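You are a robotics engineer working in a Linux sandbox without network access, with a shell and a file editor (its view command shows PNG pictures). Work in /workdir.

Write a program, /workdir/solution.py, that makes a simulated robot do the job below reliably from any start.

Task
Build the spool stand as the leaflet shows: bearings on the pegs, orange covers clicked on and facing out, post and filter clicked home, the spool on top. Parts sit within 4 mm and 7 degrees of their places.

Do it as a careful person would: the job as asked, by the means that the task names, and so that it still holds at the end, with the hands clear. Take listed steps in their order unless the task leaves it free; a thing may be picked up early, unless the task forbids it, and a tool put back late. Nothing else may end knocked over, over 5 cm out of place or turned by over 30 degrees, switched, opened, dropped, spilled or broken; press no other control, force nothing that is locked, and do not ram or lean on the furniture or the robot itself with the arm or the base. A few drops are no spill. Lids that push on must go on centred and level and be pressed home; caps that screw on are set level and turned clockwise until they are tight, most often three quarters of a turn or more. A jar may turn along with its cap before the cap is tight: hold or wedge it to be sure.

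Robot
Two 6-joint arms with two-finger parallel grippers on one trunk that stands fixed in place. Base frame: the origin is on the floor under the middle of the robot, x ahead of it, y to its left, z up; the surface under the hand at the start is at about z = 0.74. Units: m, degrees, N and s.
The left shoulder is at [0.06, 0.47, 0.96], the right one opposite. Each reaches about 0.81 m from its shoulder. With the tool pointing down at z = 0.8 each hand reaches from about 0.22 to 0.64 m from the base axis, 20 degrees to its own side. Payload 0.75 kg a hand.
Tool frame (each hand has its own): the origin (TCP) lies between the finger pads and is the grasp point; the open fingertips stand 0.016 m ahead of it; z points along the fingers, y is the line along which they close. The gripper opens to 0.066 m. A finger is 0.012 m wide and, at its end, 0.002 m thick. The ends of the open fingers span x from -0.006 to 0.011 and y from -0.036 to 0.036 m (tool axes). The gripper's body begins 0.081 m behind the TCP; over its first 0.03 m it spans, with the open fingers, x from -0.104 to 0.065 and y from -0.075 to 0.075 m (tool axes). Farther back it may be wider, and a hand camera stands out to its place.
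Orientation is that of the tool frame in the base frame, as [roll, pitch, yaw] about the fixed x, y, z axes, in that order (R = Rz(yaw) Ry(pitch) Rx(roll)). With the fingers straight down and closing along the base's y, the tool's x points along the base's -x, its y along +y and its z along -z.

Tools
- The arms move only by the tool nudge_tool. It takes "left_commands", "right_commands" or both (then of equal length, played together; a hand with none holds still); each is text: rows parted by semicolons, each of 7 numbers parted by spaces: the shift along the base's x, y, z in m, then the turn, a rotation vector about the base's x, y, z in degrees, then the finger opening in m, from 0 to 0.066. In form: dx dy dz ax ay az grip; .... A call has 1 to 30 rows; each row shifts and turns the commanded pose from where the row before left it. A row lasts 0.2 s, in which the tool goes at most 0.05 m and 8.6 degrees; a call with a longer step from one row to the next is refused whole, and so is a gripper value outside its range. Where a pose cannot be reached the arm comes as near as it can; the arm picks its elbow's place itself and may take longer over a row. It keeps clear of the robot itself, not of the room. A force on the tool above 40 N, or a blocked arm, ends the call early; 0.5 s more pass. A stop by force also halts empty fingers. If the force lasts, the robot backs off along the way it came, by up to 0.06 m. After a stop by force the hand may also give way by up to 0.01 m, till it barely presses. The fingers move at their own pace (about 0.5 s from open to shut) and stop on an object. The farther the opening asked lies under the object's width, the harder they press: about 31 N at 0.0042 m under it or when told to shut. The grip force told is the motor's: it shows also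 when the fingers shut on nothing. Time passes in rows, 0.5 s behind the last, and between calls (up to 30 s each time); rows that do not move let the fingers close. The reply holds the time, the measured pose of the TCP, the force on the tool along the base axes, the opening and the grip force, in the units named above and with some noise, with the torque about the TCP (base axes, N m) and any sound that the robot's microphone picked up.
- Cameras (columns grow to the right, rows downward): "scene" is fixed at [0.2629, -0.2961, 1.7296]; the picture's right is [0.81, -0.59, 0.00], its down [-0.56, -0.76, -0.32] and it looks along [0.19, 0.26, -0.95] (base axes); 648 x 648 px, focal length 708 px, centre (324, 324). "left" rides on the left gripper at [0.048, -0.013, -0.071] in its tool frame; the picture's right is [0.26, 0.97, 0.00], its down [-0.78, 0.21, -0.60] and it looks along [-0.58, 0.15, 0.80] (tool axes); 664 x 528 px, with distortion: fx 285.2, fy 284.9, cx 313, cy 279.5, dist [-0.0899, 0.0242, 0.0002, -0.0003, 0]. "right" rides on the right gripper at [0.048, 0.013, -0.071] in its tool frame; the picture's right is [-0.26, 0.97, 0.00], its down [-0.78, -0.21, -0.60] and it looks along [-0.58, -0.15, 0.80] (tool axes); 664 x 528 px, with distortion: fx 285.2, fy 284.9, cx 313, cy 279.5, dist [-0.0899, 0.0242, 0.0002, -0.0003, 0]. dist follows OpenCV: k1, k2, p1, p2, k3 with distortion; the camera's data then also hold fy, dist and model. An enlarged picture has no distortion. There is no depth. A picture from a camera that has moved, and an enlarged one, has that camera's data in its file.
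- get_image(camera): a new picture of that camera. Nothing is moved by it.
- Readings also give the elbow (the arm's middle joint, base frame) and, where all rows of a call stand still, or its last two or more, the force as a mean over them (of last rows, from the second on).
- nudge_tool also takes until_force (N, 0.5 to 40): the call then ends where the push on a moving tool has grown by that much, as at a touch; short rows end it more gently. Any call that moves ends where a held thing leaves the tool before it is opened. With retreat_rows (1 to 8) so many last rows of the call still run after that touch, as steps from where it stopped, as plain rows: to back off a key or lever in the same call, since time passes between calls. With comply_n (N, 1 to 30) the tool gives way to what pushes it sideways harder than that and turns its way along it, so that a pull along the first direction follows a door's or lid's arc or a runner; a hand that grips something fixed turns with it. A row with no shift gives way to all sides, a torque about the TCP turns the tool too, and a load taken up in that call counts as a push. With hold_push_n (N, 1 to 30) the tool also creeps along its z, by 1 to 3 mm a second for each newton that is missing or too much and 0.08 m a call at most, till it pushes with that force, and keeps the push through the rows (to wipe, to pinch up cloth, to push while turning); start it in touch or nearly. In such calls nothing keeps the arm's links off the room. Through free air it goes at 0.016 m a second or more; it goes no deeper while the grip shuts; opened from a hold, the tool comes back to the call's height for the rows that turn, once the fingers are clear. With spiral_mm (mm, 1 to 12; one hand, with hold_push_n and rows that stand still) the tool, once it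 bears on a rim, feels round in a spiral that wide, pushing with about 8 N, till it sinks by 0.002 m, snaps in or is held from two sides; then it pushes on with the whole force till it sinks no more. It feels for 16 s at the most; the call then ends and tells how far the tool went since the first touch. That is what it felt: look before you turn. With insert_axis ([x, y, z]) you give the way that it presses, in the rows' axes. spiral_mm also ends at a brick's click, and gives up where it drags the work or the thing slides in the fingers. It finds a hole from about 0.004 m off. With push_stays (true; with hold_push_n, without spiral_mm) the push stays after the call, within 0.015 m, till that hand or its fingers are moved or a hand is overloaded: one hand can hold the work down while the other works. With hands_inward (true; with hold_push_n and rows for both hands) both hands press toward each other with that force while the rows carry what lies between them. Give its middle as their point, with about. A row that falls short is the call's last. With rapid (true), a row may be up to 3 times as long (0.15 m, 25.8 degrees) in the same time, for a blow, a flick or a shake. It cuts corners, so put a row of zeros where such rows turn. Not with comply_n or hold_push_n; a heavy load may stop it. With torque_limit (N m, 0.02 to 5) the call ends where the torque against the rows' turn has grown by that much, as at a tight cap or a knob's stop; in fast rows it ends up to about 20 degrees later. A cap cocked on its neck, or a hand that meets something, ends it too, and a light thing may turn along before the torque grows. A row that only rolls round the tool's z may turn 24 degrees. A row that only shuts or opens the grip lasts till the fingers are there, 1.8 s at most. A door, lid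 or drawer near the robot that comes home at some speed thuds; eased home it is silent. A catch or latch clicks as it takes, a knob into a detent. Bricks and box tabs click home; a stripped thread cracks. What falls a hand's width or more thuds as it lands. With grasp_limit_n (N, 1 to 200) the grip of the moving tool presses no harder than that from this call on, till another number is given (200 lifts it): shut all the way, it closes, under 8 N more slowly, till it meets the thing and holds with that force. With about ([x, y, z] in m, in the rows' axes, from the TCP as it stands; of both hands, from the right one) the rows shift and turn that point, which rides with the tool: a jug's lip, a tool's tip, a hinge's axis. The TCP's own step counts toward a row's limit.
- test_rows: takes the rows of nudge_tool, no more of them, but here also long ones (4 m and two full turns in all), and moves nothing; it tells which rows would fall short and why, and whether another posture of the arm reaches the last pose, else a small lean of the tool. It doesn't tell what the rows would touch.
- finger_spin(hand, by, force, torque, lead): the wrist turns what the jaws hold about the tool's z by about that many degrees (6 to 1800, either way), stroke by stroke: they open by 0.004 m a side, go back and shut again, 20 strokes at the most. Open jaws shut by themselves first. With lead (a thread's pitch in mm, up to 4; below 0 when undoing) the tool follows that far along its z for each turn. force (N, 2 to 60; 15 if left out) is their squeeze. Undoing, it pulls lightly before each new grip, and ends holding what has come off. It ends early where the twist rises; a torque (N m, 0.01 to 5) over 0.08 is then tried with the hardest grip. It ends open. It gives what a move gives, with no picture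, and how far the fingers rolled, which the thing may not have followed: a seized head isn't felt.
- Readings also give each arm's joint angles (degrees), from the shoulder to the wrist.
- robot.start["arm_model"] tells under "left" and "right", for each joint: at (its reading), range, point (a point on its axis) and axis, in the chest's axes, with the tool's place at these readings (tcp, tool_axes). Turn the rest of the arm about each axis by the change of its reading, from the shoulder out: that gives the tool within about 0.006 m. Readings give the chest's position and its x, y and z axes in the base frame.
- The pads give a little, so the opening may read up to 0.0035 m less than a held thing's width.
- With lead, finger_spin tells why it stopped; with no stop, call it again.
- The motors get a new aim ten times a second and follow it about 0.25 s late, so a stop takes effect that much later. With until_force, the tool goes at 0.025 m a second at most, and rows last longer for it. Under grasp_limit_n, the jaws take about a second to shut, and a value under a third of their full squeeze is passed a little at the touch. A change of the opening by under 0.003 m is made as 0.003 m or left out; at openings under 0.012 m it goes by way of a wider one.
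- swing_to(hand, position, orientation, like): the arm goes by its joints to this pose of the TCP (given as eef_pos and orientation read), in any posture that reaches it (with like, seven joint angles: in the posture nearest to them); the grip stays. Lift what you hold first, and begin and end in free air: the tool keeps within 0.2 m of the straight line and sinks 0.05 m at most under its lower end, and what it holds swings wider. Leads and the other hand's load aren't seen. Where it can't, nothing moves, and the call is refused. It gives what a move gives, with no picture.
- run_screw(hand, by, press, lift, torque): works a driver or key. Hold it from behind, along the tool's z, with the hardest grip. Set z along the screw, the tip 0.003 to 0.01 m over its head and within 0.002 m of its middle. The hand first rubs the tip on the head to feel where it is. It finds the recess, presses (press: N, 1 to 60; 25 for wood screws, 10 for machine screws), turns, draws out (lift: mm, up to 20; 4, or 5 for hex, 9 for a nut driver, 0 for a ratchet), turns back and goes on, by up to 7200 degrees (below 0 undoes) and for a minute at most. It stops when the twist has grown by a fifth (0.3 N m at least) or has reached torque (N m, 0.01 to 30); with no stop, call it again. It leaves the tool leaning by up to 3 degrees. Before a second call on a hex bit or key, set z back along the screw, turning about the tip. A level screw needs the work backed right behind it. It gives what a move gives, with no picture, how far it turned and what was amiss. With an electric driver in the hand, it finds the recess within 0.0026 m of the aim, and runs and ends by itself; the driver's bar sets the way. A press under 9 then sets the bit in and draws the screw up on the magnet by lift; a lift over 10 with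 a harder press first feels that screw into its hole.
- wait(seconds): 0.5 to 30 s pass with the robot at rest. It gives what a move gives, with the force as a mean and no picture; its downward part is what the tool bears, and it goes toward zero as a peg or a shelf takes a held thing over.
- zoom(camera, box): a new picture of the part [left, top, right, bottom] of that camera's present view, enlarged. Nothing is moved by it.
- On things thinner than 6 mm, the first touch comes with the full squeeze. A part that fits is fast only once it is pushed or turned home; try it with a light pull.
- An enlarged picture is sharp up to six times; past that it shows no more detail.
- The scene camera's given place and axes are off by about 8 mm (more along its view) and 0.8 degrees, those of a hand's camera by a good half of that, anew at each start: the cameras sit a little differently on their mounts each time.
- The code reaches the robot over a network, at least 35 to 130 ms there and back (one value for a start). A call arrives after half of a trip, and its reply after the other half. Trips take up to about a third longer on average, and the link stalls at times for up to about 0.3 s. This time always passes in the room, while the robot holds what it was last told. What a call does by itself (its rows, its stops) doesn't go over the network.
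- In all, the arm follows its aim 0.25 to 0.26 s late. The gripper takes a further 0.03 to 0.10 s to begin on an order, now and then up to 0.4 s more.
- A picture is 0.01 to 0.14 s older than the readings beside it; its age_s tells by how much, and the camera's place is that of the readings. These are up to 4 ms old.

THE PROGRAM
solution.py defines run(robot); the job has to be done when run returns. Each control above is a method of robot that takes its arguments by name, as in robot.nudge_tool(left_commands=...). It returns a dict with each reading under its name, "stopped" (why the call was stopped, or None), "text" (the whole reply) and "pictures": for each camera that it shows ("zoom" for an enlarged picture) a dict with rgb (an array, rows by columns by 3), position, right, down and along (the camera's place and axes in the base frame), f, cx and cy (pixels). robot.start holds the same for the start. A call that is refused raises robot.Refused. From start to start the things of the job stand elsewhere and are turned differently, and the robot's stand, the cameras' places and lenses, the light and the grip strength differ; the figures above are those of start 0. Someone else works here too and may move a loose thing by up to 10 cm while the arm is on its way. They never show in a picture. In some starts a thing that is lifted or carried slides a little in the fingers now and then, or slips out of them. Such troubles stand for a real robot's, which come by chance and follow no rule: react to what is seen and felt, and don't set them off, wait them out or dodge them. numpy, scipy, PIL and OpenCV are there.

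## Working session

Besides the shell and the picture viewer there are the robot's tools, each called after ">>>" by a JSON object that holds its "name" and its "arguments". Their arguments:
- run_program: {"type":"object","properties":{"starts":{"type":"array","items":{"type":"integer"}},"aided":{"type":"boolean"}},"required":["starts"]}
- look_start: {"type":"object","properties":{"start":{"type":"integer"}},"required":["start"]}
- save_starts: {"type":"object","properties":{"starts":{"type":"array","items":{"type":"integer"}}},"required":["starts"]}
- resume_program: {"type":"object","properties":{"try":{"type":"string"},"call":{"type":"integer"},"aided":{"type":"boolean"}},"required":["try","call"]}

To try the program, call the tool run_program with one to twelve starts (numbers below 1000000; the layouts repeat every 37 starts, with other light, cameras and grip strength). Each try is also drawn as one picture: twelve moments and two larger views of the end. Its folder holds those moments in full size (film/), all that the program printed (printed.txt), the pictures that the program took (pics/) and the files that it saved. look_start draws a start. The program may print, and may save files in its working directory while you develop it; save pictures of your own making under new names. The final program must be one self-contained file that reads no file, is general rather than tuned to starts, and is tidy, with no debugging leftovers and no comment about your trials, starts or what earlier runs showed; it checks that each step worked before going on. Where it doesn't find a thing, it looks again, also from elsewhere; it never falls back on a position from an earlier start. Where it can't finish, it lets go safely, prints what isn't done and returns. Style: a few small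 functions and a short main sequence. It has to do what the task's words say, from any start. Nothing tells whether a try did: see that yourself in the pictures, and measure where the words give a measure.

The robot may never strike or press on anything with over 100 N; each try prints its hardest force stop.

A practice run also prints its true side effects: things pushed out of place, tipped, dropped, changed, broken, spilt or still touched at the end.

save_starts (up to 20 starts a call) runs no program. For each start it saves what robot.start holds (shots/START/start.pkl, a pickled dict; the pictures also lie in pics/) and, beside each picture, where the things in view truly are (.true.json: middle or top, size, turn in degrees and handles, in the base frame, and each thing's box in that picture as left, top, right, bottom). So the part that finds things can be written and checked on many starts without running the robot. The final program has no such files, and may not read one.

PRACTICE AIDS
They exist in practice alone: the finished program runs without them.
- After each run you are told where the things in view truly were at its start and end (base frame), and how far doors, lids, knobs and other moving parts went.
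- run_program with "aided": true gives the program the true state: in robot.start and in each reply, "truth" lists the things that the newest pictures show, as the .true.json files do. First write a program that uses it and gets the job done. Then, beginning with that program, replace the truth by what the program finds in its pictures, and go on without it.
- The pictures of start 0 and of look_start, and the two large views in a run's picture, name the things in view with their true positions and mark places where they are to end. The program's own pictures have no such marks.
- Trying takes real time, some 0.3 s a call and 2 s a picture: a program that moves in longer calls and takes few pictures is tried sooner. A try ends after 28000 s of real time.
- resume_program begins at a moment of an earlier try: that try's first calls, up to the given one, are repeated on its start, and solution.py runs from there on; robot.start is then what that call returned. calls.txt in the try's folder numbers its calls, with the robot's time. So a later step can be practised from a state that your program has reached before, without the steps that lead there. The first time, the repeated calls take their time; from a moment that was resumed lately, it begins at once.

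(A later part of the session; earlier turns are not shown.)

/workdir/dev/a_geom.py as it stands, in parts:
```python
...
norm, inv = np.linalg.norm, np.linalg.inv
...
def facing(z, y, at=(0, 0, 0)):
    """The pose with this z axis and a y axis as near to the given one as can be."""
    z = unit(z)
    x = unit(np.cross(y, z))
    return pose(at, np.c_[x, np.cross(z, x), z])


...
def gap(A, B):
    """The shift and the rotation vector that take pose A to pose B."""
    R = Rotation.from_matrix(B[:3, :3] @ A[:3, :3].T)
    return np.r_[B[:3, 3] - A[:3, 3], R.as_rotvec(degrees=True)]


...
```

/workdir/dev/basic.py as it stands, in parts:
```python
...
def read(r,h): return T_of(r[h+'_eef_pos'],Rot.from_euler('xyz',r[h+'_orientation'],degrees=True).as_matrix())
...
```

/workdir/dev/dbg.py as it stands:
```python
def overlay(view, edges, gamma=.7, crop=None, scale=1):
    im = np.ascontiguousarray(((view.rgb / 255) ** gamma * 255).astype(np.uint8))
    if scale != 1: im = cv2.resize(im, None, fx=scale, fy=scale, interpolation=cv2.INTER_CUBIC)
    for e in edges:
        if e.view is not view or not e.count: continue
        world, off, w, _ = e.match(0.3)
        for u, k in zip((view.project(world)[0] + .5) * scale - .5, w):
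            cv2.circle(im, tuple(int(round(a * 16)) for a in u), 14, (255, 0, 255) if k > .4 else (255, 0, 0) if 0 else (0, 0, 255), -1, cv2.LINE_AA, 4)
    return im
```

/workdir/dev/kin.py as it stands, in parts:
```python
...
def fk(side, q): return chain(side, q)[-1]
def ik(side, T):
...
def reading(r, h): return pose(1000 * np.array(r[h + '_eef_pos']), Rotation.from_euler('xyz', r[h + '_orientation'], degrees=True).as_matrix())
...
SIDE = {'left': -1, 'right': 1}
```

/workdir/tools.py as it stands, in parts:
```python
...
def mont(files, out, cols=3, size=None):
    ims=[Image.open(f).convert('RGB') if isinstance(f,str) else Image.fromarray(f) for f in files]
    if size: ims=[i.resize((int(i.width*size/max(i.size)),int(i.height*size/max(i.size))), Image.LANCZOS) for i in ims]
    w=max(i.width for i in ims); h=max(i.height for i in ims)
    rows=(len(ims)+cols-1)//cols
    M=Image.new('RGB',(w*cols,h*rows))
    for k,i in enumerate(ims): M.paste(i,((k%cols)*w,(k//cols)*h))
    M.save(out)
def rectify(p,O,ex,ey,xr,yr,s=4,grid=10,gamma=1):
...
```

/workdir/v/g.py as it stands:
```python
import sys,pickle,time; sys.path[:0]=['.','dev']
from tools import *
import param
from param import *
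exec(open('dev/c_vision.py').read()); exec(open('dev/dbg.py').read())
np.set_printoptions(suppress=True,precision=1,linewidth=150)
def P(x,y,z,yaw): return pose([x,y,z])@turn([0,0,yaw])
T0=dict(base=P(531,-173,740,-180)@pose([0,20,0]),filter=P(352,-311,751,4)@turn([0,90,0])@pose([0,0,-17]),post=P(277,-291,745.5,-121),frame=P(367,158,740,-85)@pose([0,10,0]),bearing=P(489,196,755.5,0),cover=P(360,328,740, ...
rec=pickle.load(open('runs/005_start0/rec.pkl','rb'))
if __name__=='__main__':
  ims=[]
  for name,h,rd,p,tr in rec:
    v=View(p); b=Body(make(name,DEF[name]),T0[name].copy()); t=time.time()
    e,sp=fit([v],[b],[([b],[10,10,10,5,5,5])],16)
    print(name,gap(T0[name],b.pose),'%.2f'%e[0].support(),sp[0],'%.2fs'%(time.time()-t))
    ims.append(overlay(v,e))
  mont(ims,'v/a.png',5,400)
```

>>> {"name": "run_program", "arguments": {"starts": [11], "aided": true}}

```text
start 11: the program ran to its end; ended at 196 s after 225 calls; force stops 0; side effects: none; picture: runs/007_start11/film.png
truly, at the start (base frame, m): stand base middle [0.383, -0.115, 0.756], turned 89.0 degrees; roller frame middle [0.536, 0.338, 0.75], turned 112.0 degrees; ball bearing middle [0.49, 0.225, 0.755], turned -90.0 degrees; ball bearing middle [0.49, 0.173, 0.755], turned -90.0 degrees; roller frame middle [0.552, 0.086, 0.75], turned 94.0 degrees; ball bearing middle [0.49, 0.121, 0.755], turned -90.0 degrees; ball bearing middle [0.49, 0.069, 0.755], turned -90.0 degrees; small spool middle [0.47, -0.326, 0.817], turned -1.0 degrees; frame cover middle [0.392, 0.089, 0.744], turned 51.0 degrees; frame cover middle [0.302, 0.197, 0.744], turned 150.0 degrees; guide post middle [0.301, -0.276, 0.78], turned -96.0 degrees; dust filter middle [0.399, -0.254, 0.751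], turned -16.0 degrees; post holder middle [0.301, -0.276, 0.749], turned -96.0 degrees; bearing rack middle [0.49, 0.147, 0.748], turned -90.0 degrees; spool chock middle [0.47, -0.326, 0.75], turned -91.0 degrees
truly, at the end (base frame, m): stand base middle [0.383, -0.115, 0.756], turned 89.0 degrees; roller frame middle [0.536, 0.338, 0.75], turned 112.0 degrees; ball bearing middle [0.49, 0.225, 0.755], turned -90.0 degrees; ball bearing middle [0.49, 0.173, 0.755], turned -90.0 degrees; roller frame middle [0.552, 0.086, 0.75], turned 94.0 degrees; ball bearing middle [0.49, 0.121, 0.755], turned -90.0 degrees; ball bearing middle [0.49, 0.069, 0.755], turned -90.0 degrees; small spool middle [0.47, -0.326, 0.817], turned -1.0 degrees; frame cover middle [0.392, 0.089, 0.744], turned 51.0 degrees; frame cover middle [0.302, 0.197, 0.744], turned 150.0 degrees; guide post middle [0.301, -0.276, 0.78], turned -96.0 degrees; dust filter middle [0.399, -0.254, 0.751], turned -16.0 degrees; post holder middle [0.301, -0.276, 0.749], turned -96.0 degrees; spool chock middle [0.47, -0.326, 0.75], turned -91.0 degrees; bearing rack middle [0.49, 0.147, 0.748], turned -90.0 degrees; leaflet middle [0.759, -0.11, 0.873], turned -108.0 degrees
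```

```bash
cd /workdir; cat > v/f.py <<'EOF'
import sys; sys.path[:0]=['.','dev','v']
from g import *
exec(open('dev/kin.py').read())
import glob
np.set_printoptions(suppress=True,precision=2,linewidth=200)
rec=pickle.load(open(sorted(glob.glob('runs/*/rec.pkl'))[-1],'rb'))
q0=rec[0][1]
for j in range(6):
    R=[r for r in rec if r[0]=='j%d'%j]
    print(j,'read',np.array([r[2][j]-q0[j] for r in R]).round(1)); print('   others span',np.ptp([r[2] for r in R],axis=0))
for r in rec:
    if r[0]=='target': Tt=fk(1,r[1]); print(); 
    if r[0]=='s': g=gap(Tt,fk(1,r[2])); print('%.1f/%.1f'%(norm(g[:3]),norm(g[3:])),end=' ')
    if r[0] in('dither','away'): print('\n',r[0],r[2]-r[1],end='')
EOF
python3 v/f.py
```

```text
0 read [ 0.1  0.2  0.5  0.8  1.   1.3  1.5  1.5  1.5  1.2  0.9  0.7  0.4  0.1 -0.1 -0.2 -0.6 -1.  -1.1 -1.2 -1.5 -1.6 -1.5 -1.3 -1.  -0.9 -0.4 -0.3]
   others span [3.08 0.48 0.22 0.31 0.61 0.43]
1 read [-0.7 -0.4  0.1  0.4  1.   1.4  1.5  1.5  1.5  1.5  1.5  1.6  1.1  0.8  0.5 -0.1 -0.2 -0.6 -1.1 -1.5 -1.8 -2.  -2.  -2.  -2.  -1.7 -1.5 -1. ]
   others span [0.19 3.56 0.45 0.32 0.89 0.48]
2 read [ 1.3  1.5  2.1  2.4  2.7  3.1  3.6  3.6  3.5  2.9  2.5  1.9  1.5  1.2  0.8  0.4  0.3  0.1 -0.6 -1.  -1.6 -1.4 -1.2 -0.7 -0.7 -0.1  0.1  1. ]
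   others span [0.08 0.31 5.17 0.35 0.7  0.57]
3 read [ 0.4  0.5  1.   1.6  2.1  2.1  2.6  2.6  2.4  2.   1.7  1.3  0.8  0.4  0.1 -0.4 -0.8 -1.1 -1.6 -1.9 -2.5 -2.4 -2.4 -1.8 -1.3 -1.  -0.5  0.1]
   others span [0.09 0.25 0.26 5.12 0.53 0.31]
4 read [-0.1  0.3  0.5  0.9  1.1  1.4  2.6  2.4  1.6  1.2  0.9  0.9  0.2  0.  -0.8 -0.9 -1.6 -1.7 -2.7 -2.7 -2.8 -2.8 -2.6 -2.3 -2.2 -1.9 -1.3 -0.9]
   others span [0.15 0.11 0.44 0.33 5.42 0.33]
5 read [-0.1  0.6  1.1  1.5  1.8  2.   2.3  2.5  2.1  1.6  1.3  1.1  0.5  0.2 -0.2 -0.5 -0.9 -1.4 -1.8 -2.2 -2.6 -2.7 -2.3 -2.  -1.2 -1.2 -0.7 -0.1]
   others span [0.06 0.07 0.43 0.23 0.62 5.18]

2.3/0.6 1.6/0.4 0.9/0.2 0.4/0.1 0.5/0.1 0.5/0.1 0.7/0.1 1.6/0.3 
8.0/1.6 4.9/0.6 2.1/0.1 0.7/0.2 0.8/0.2 0.8/0.3 0.8/0.3 2.4/0.5 
3.3/0.8 1.4/0.2 1.7/0.2 1.9/0.2 1.8/0.3 1.5/0.3 1.5/0.3 1.8/0.4 
6.0/1.6 2.9/0.7 1.2/0.4 0.9/0.4 1.9/0.5 1.9/0.5 1.8/0.3 2.8/0.4 
10.0/1.9 2.8/0.1 2.2/0.1 1.2/0.2 1.4/0.3 1.7/0.3 1.6/0.5 2.2/0.6 
8.0/0.8 4.8/0.5 0.7/0.3 1.5/0.3 1.0/0.1 1.0/0.1 1.0/0.1 2.1/0.6 
 away [-0.15  0.92  0.41  0.33 -0.19 -0.06]
 dither [ 0.   -0.28  0.72  0.01 -0.16  0.2 ]
 away [ 0.24  0.51  1.05 -0.06 -0.45  0.46]
 dither [ 0.02 -0.12  0.82 -0.07 -0.21  0.14]
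 away [-0.09 -1.18  0.67  0.31 -0.54  0.28]
 dither [ 0.07 -0.03  1.06  0.23 -0.54 -0.11]
 away [0.11 0.78 0.23 0.36 0.1  0.05]
 dither [ 0.05 -0.18  1.3   0.16 -0.55  0.19]
```

```bash
cd /workdir; cat > dev/t_simple.py <<'EOF'
import pickle
np.set_printoptions(suppress=True,precision=1,linewidth=200)
DQ={'left':np.array([-0.49,-1.11,0.14,1.73,0.5,0.92]),'right':np.array([-1.77,-0.91,0.93,4.44,-0.28,2.53])}
LOG=open('log.txt','w')
def log(*a): print(*a,file=LOG,flush=True)
class A:
    def __init__(s,robot,h):
        s.r=robot; s.h=h; s.s=SIDE[h]; s.last=robot.start; s.cmd=reading(s.last,h); s.g=66; s.b=np.zeros(6)
    @property
    def q(s): return ik(s.s,reading(s.last,s.h))
    @property
    def T(s): return fk(s.s,s.q+DQ[s.h])
    def send(s,qs,rest=0,split=1,**kw):
        rows=[]
        for q1 in qs:
            q0=ik(s.s,s.cmd); n=int(abs(q1-q0).max()/4)+split
            for i in range(n):
                T=fk(s.s,q0+(q1-q0)*(i+1)/n); d=gap(s.cmd,T); s.cmd=T
                m=int(max(norm(d[:3])/45,norm(d[3:])/8))+1
                rows+=[' '.join('%.6f'%v for v in (*d[:3]/1e3/m,*d[3:]/m,s.g/1e3))]*m
        rows+=['0 0 0 0 0 0 %.4f'%(s.g/1e3)]*rest
        while rows:
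            s.last=s.r.nudge_tool(**{s.h+'_commands':';'.join(rows[:30])},**kw); rows=rows[30:]
            if s.last['stopped']: log('STOP',s.last['stopped']); s.cmd=reading(s.last,s.h); break
        for l in s.last['text'].split('\n'):
            if not l.startswith(('t:','left','right','chest')): log('  >',l)
    def go(s,T,n=0,**kw):
        qt=ik(s.s,T)-DQ[s.h]; s.send([qt+s.b],**kw)
        for i in range(n):
            if norm(gap(T,s.T)[:3])<.7: break
            s.b+=(qt-s.q)*.8; s.send([qt+s.b])
        s.show(T)
    def show(s,T=None): log('t%.0f'%s.last['t'],s.h,s.T[:3,3],'' if T is None else gap(T,s.T),'F',s.last[s.h+'_ft_force'],'w',s.last[s.h+'_width'],s.last[s.h+'_gripper_force'])
    def grip(s,g,**kw): s.g=g; s.send([],rest=4,**kw); s.show()
EOF
cat dev/a_geom.py dev/kin.py dev/t_simple.py > solution.py; cat >> solution.py <<'EOF'
def run(robot):
    a=A(robot,'right')
    T=facing(-Z,Y,[361,-114,850]); a.go(T,3)
    qc=ik(1,a.cmd)
    for rest,split in ((0,1),(3,1),(0,4)):
        Q=[]
        for i in range(12):
            qc=qc+np.array([.2,.2,-.3,.3,.3,.3])*(1 if rest==0 else -1); a.send([qc],rest=rest,split=split); Q.append(a.q-qc)
        log(rest,split,'sd',np.std(Q[3:],0)*10,'mean',np.mean(Q[3:],0)*10)
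    Q=[]
    for i in range(8): a.send([],rest=1); Q.append(a.q)
    log('rest sd',np.std(Q,0)*10)
    a.go(facing(-Z,Y,[361,-114,810]),3); a.go(facing(-Z,Y,[361,-114,778]),3)
    log(robot.wait(seconds=1)['text'])
    a.grip(0)
    a.go(facing(-Z,Y,[361,-114,830]),2)
    log(robot.wait(seconds=1)['right_ft_force'])
    log([t for t in robot.get_image(camera='scene')['truth'] if 'base' in t['name']])
    a.go(facing(-Z,[-1,1,0],[320,-50,830]),2)
    a.go(facing(-Z,[-1,1,0],[320,-50,778]),2)
    a.grip(66)
    a.go(facing(-Z,[-1,1,0],[320,-50,900]))
EOF
```

```text
(no output)
```

>>> {"name": "run_program", "arguments": {"starts": [11], "aided": true}}

```text
start 11: the program ran to its end; ended at 79 s after 69 calls; force stops 0; side effects: none; picture: runs/008_start11/film.png
truly, at the start (base frame, m): stand base middle [0.383, -0.115, 0.756], turned 89.0 degrees; roller frame middle [0.536, 0.338, 0.75], turned 112.0 degrees; ball bearing middle [0.49, 0.225, 0.755], turned -90.0 degrees; ball bearing middle [0.49, 0.173, 0.755], turned -90.0 degrees; roller frame middle [0.552, 0.086, 0.75], turned 94.0 degrees; ball bearing middle [0.49, 0.121, 0.755], turned -90.0 degrees; ball bearing middle [0.49, 0.069, 0.755], turned -90.0 degrees; small spool middle [0.47, -0.326, 0.817], turned -1.0 degrees; frame cover middle [0.392, 0.089, 0.744], turned 51.0 degrees; frame cover middle [0.302, 0.197, 0.744], turned 150.0 degrees; guide post middle [0.301, -0.276, 0.78], turned -96.0 degrees; dust filter middle [0.399, -0.254, 0.751], turned -16.0 degrees; post holder middle [0.301, -0.276, 0.749], turned -96.0 degrees; bearing rack middle [0.49, 0.147, 0.748], turned -90.0 degrees; spool chock middle [0.47, -0.326, 0.75], turned -91.0 degrees
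truly, at the end (base frame, m): stand base middle [0.336, -0.033, 0.761], turned 135.0 degrees; roller frame middle [0.536, 0.338, 0.75], turned 112.0 degrees; ball bearing middle [0.49, 0.225, 0.755], turned -90.0 degrees; ball bearing middle [0.49, 0.173, 0.755], turned -90.0 degrees; roller frame middle [0.552, 0.086, 0.75], turned 94.0 degrees; ball bearing middle [0.49, 0.121, 0.755], turned -90.0 degrees; ball bearing middle [0.49, 0.069, 0.755], turned -90.0 degrees; small spool middle [0.47, -0.326, 0.817], turned -1.0 degrees; frame cover middle [0.395, 0.093, 0.745], turned 52.0 degrees; frame cover middle [0.302, 0.197, 0.744], turned 150.0 degrees; guide post middle [0.301, -0.276, 0.78], turned -96.0 degrees; dust filter middle [0.399, -0.254, 0.751], turned -16.0 degrees; post holder middle [0.301, -0.276, 0.749], turned -96.0 degrees; bearing rack middle [0.49, 0.147, 0.748], turned -90.0 degrees; spool chock middle [0.47, -0.326, 0.75], turned -91.0 degrees; leaflet middle [0.759, -0.11, 0.873], turned -108.0 degrees
```

```bash
cd /workdir; cat $(ls -d runs/* | tail -1)/log.txt | grep -v '^left\|^chest'
```

```text
t5 right [ 360.6 -116.8  848.6] [-0.4 -2.8 -1.4 -0.3  0.2  0.1] F [-5.5, -6.9, 1.7] w 0.066 0.1
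0 1 sd [1.  1.  1.5 1.6 1.8 1.7] mean [ -1.7 -11.6  16.8  -1.1  -8.   -1.3]
3 1 sd [0.4 3.1 1.8 1.4 2.  1.2] mean [ 1.   3.4  8.6  2.5 -5.  -0.8]
0 4 sd [0.8 2.  1.4 1.3 1.7 1.6] mean [-1.  -6.9 12.8 -0.8 -6.5 -1.2]
rest sd [0. 0. 0. 0. 0. 0.]
t59 right [ 361.  -116.2  806.8] [ 0.  -2.2 -3.2 -0.4 -0.1 -0. ] F [3.4, 4.8, 0.8] w 0.066 0.0
t61 right [ 361.5 -114.4  778.1] [ 0.5 -0.4  0.1  0.2 -0.3 -0.1] F [1.3, 2.2, 3.7] w 0.066 0.1
t: 62.7
right_eef_pos: [0.3615, -0.1108, 0.7749]
right_orientation: [-177.6, 2.6, -173.0]
right_ft_force: [1.0, 1.8, 4.7]
right_mean force: [1.27, 1.89, 4.16]
right_moment: [-0.28, 0.07, 0.04]
right_width: 0.066
right_gripper_force: 0.1
right_joint angles: [51.5, 38.1, 0.0, 90.0, -4.4, 51.8, 47.2]
right_elbow: [0.204, -0.289, 1.1592]
t64 right [ 361.2 -114.2  777.8]  F [-5.3, -6.7, 3.6] w 0.0528 33.4
t67 right [ 359.2 -115.   828.2] [-1.8 -1.  -1.8 -0.3  0.4 -0.2] F [3.1, 3.5, -13.7] w 0.0527 33.2
[3.3, 2.5, -14.3]
[{'name': 'stand base', 'centre': [0.38, -0.116, 0.804], 'size': [0.14, 0.195, 0.033], 'yaw': 90.0, 'tilt': 8, 'foot_top_z': [0.773, 0.834]}]
t73 right [319.9 -50.3 829.9] [-0.1 -0.3 -0.1 -0.1  0.2 -0.2] F [-2.5, -5.5, -3.3] w 0.0527 33.1
t76 right [321.4 -47.5 781.8] [ 1.4  2.5  3.8  0.7 -0.5  0. ] F [-3.9, -7.8, 7.9] w 0.0527 32.8
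t77 right [320.1 -49.8 777.4]  F [-1.8, -3.4, 3.1] w 0.0657 0.0
t79 right [319.3 -51.5 880. ] [ -0.7  -1.5 -20.   -2.1   1.1  -0.1] F [0.7, 0.4, -6.4] w 0.0657 0.1
```

```bash
cd /workdir; cat > v/g2.py <<'EOF'
import sys,pickle; sys.path[:0]=['.','dev']
from tools import *
ims=[]
for s,z in ((18,.74),(11,.74),(2,.74),(17,.74),(18,.833),(11,.833),(5,.833),(3,.833)):
    p=pickle.load(open(f'shots/{s}/start.pkl','rb'))['pictures']['scene']
    ims.append(rectify(p,[0,0,z],[1,0,0],[0,1,0],(0,950),(-850,550),.5,100,.7))
mont(ims,'v/a.png',4)
EOF
python3 v/g2.py
```

```text
(no output)
```

View /workdir/v/a.png

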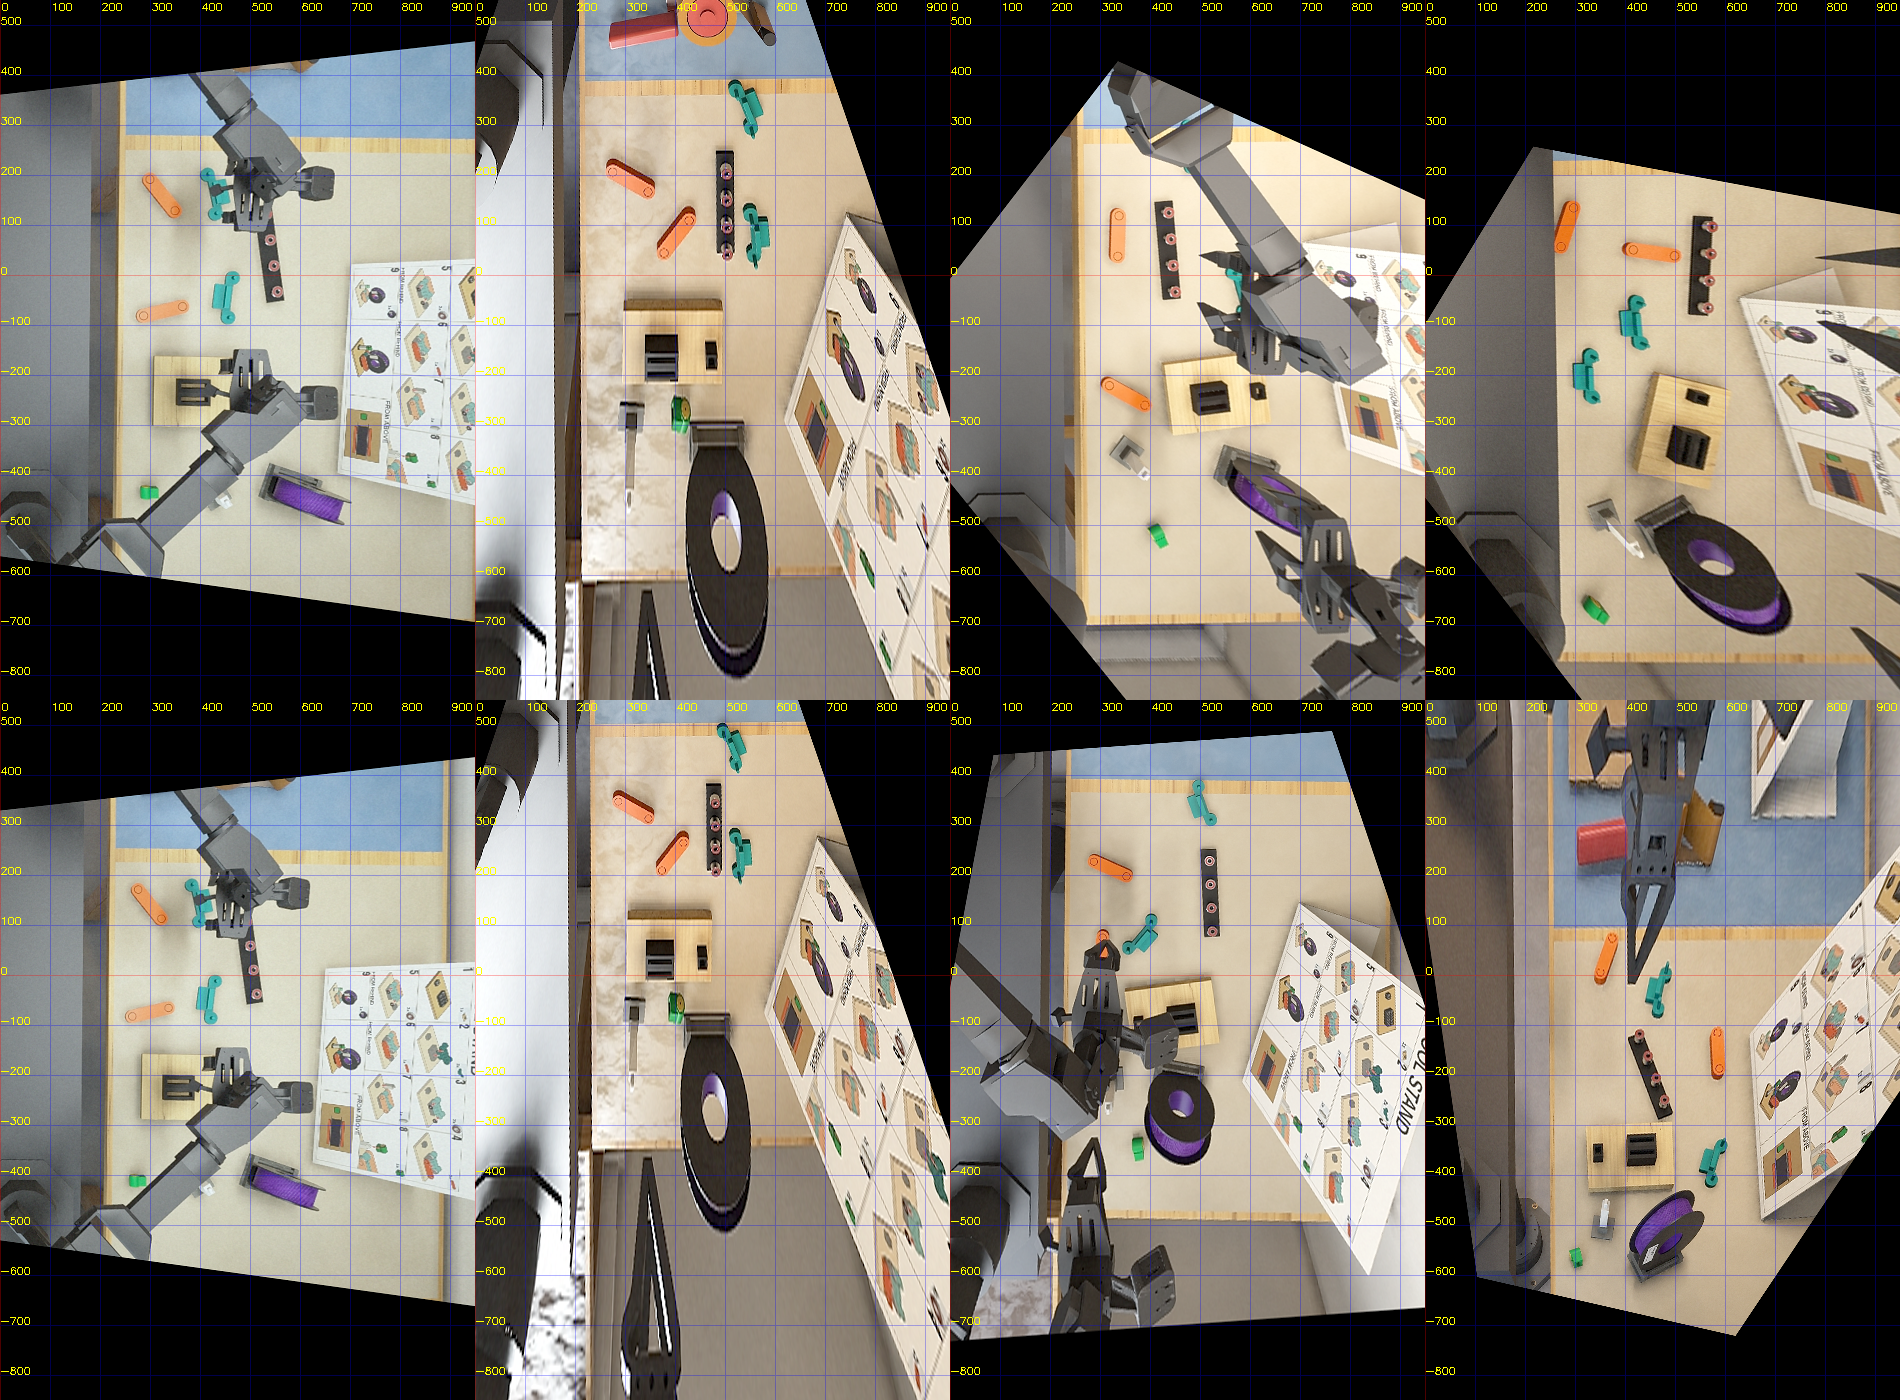

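```bash
cd /workdir; ls; ls dev v runs; wc -l dev/*.py; cat dev/a_geom.py dev/b_models.py dev/param.py
```

```text
dev
pics
runs
shots
solution.py
start0
tools.py
v
dev:
a_geom.py
b_models.py
basic.py
c_vision.py
dbg.py
kin.py
param.py
t_simple.py

runs:
002_start0
003_start0
004_start0
004_start11
004_start18
005_start0
006_start11
007_start11
008_start11

v:
a.png
cal.pkl
cal.py
cal2.py
cal3.py
dims.py
f.py
g.py
g2.py
k.py
lay.py
leaf.png
leaf.py
   51 dev/a_geom.py
   63 dev/b_models.py
   31 dev/basic.py
  152 dev/c_vision.py
    9 dev/dbg.py
   27 dev/kin.py
   29 dev/param.py
   34 dev/t_simple.py
  396 total
import itertools

import cv2
import numpy as np
from scipy.spatial import ConvexHull
from scipy.spatial.transform import Rotation

# ---------------------------------------------------------------- geometry
# Lengths are in mm and angles in degrees; a pose is a 4 x 4 matrix.

X, Y, Z = np.eye(3)
TABLE = 740.0
norm, inv = np.linalg.norm, np.linalg.inv


def unit(v):
    return np.asarray(v, float) / (norm(v, axis=-1, keepdims=True) + 1e-12)


def pose(at=(0, 0, 0), axes=np.eye(3)):
    T = np.eye(4)
    T[:3, :3], T[:3, 3] = axes, at
    return T


def turn(vector, about=(0, 0, 0)):
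    R = cv2.Rodrigues(np.radians(np.asarray(vector, float)))[0]
    return pose(about - R @ np.asarray(about, float), R)


def facing(z, y, at=(0, 0, 0)):
    """The pose with this z axis and a y axis as near to the given one as can be."""
    z = unit(z)
    x = unit(np.cross(y, z))
    return pose(at, np.c_[x, np.cross(z, x), z])


def apply(T, points):
    return np.asarray(points, float) @ T[:3, :3].T + T[:3, 3]


def gap(A, B):
    """The shift and the rotation vector that take pose A to pose B."""
    R = Rotation.from_matrix(B[:3, :3] @ A[:3, :3].T)
    return np.r_[B[:3, 3] - A[:3, 3], R.as_rotvec(degrees=True)]


def moved(T, step):
    return pose(T[:3, 3] + step[:3], turn(step[3:])[:3, :3] @ T[:3, :3])


# ------------------------------------------------------------------ shapes

def box(x, y, z):
    """Corners of a box; a single number stands for the range from minus to plus it."""
    return np.array(list(itertools.product(*[(-r, r) if np.isscalar(r) else r for r in (x, y, z)])), float)


def ring(radius, z, x=0.0, sides=36):
    a = np.linspace(0, 2 * np.pi, sides, endpoint=False)
    return np.c_[x + radius * np.cos(a), radius * np.sin(a), np.full(sides, z)]


def drum(radius, z, x=0.0, sides=36):
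    return np.vstack([ring(radius, h, x, sides) for h in z])


class Shape:
    """Convex solids, each with a colour, and points along their edges and printed lines."""

    def __init__(self, solids, lines=(), spacing=1.5):
        self.colours = [colour for colour, _ in solids]
        self.corners, self.planes, self.triangles, edges = [], [], [], []
        for k, (_, points) in enumerate(solids):
            hull = ConvexHull(points)
            normals = hull.equations[:, :3]
            self.corners.append(points[hull.vertices])
            self.planes.append(np.unique(hull.equations.round(4), axis=0))
            self.triangles.append(points[hull.simplices])
            for i, (corners, others) in enumerate(zip(hull.simplices, hull.neighbors)):
                for side, j in enumerate(others):
                    if j > i and normals[i] @ normals[j] < 0.9999:
                        a, b = points[np.delete(corners, side)]
                        edges.append((a, b, normals[i], normals[j], k, normals[i] @ normals[j] < 0.85))
        for loop, normal in lines:
            edges += [(a, b, normal, normal, -1, True) for a, b in zip(loop, np.roll(loop, 1, 0))]
        rows = []
        for a, b, n1, n2, k, sharp in edges:
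            n = max(1, round(norm(b - a) / spacing))
            rows += [np.r_[a + (b - a) * (i + 0.5) / n, unit(b - a), n1, n2, k, sharp] for i in range(n)]
        rows = np.array(rows)
        for k, planes in enumerate(self.planes):
            buried = (rows[:, :3] @ planes[:, :3].T + planes[:, 3]).max(1) < 0.05
            rows = rows[~buried | (rows[:, 12] == k) | (rows[:, 12] < 0)]
        self.points, self.tangents, self.n1, self.n2 = np.split(rows[:, :12], 4, axis=1)
        self.solid, self.sharp = rows[:, 12].astype(int), rows[:, 13] > 0
        everything = np.vstack(self.corners)
        self.middle = (everything.min(0) + everything.max(0)) / 2
        self.radius = norm(everything - self.middle, axis=1).max()

    def hides(self, eye, points):
        """Which points lie behind one of the solids as seen from the eye (own axes)."""
        hidden = np.zeros(len(points), bool)
        rays = points - eye
        ends = 1 - 0.6 / norm(rays, axis=1)
        for planes in self.planes:
            height = planes[:, :3] @ eye + planes[:, 3] + 0.05
            slope = rays @ planes[:, :3].T
            t = -height / np.where(abs(slope) < 1e-9, 1e-9, slope)
            enter = np.where(slope < 0, t, 0).max(1)
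            hidden |= np.maximum(enter, 0) < np.minimum(np.where(slope >= 0, t, 1).min(1), ends)
        return hidden


from a_geom import *
exec(open('/workdir/dev/b_models.py').read())
def rect(x,y,z,cx=0,cy=0): return np.array([[cx+x,cy+y,z],[cx-x,cy+y,z],[cx-x,cy-y,z],[cx+x,cy-y,z]],float)
DEF=dict(
 base=dict(bx=70,y0=-119.8,y1=74.9,f=3.5,h=15,kx=26.5,ky=32,kh=33.4,sy=-96.3,sx=14,sw=11,sh=29.4,slot=13.25,ox=5.1,oy=26.9,px=9.7,py=6.7),
 frame=dict(t=7,peg=40,r=14,top=2,tab=25,low=-34,ch=2,cz=1,bx=22,b0=-14,b1=-4,bh=15.2,pr=3.8,ph=20.5,pc=.7,pz=1),
 cover=dict(r=14,peg=40,t=9,r1=8.7,r2=7.7),
 bearing=dict(r=11,h=3.5,r1=9.5,r2=6.2,r3=4.5),
 post=dict(x=11,y=8,z0=14,z1=58,top=68.5,tx=6,ty=3.25,cx=.8,cz=1.5,fx=8,fy=5),
 filter=dict(x=11,y=10,h=17,c=23,r=11,l=12,fr=8),
 spool=dict(r=70,w=22.5,t=2.8,fr=58,hub=26))
def make(kind,d):
    globals().update(d)
    if kind=='base':
        return Shape([('wood',box(bx,(y0,y1),(f,h))),('black',box(kx,ky,(h,kh))),('black',box(sx,(sy-sw,sy+sw),(h,sh)))],[(rect(ox,oy,kh,s*slot),Z) for s in(-1,1)]+[(rect(px,py,sh,0,sy),Z)])
    if kind=='frame':
        S=[drum(r,(0,t),s*peg) for s in(-1,1)]+[box(peg,(-r,top),(0,t)),np.r_[box(tab,(low+ch,-r),(0,t)),box(tab-ch*.75,(low,-r),(cz,t-cz))],box(bx,(b0,b1),(t,bh))]
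        S+=[np.r_[drum(pr,(t,ph-pz),s*peg,16),ring(pr-pc,ph,s*peg,16)] for s in(-1,1)]
        return Shape([('teal',s) for s in S])
    if kind=='cover':
        return Shape([('orange',np.r_[drum(r,(0,t),-peg),drum(r,(0,t),peg)])],[(ring(q,t,s*peg),Z) for s in(-1,1) for q in(r1,r2)])
    if kind=='bearing':
        return Shape([('steel',drum(r,(-h,h)))],[(ring(q,s*h),s*Z) for s in(-1,1) for q in(r1,r2,r3)])
    if kind=='post':
        return Shape([('white',box(x,y,(z0,z1))),('white',np.r_[box(tx,ty,(z1,top-cz)),box(tx-cx,ty-cx,(z1,top))])])
    if kind=='filter':
        return Shape([('green',box(x,y,(0,h))),('green',drum(r,(-l,l))[:,[0,2,1]]+c*Z)],[(ring(fr,s*(l+.5))[:,[0,2,1]]+c*Z,s*Y) for s in(-1,1)])
    if kind=='spool':
        return Shape([('black',drum(r,(w-t,w),0,72)),('black',drum(r,(-w,t-w),0,72)),('purple',drum(fr,(t-w,w-t),0,72))],[(ring(hub,s*w),s*Z) for s in(-1,1)],3)
```

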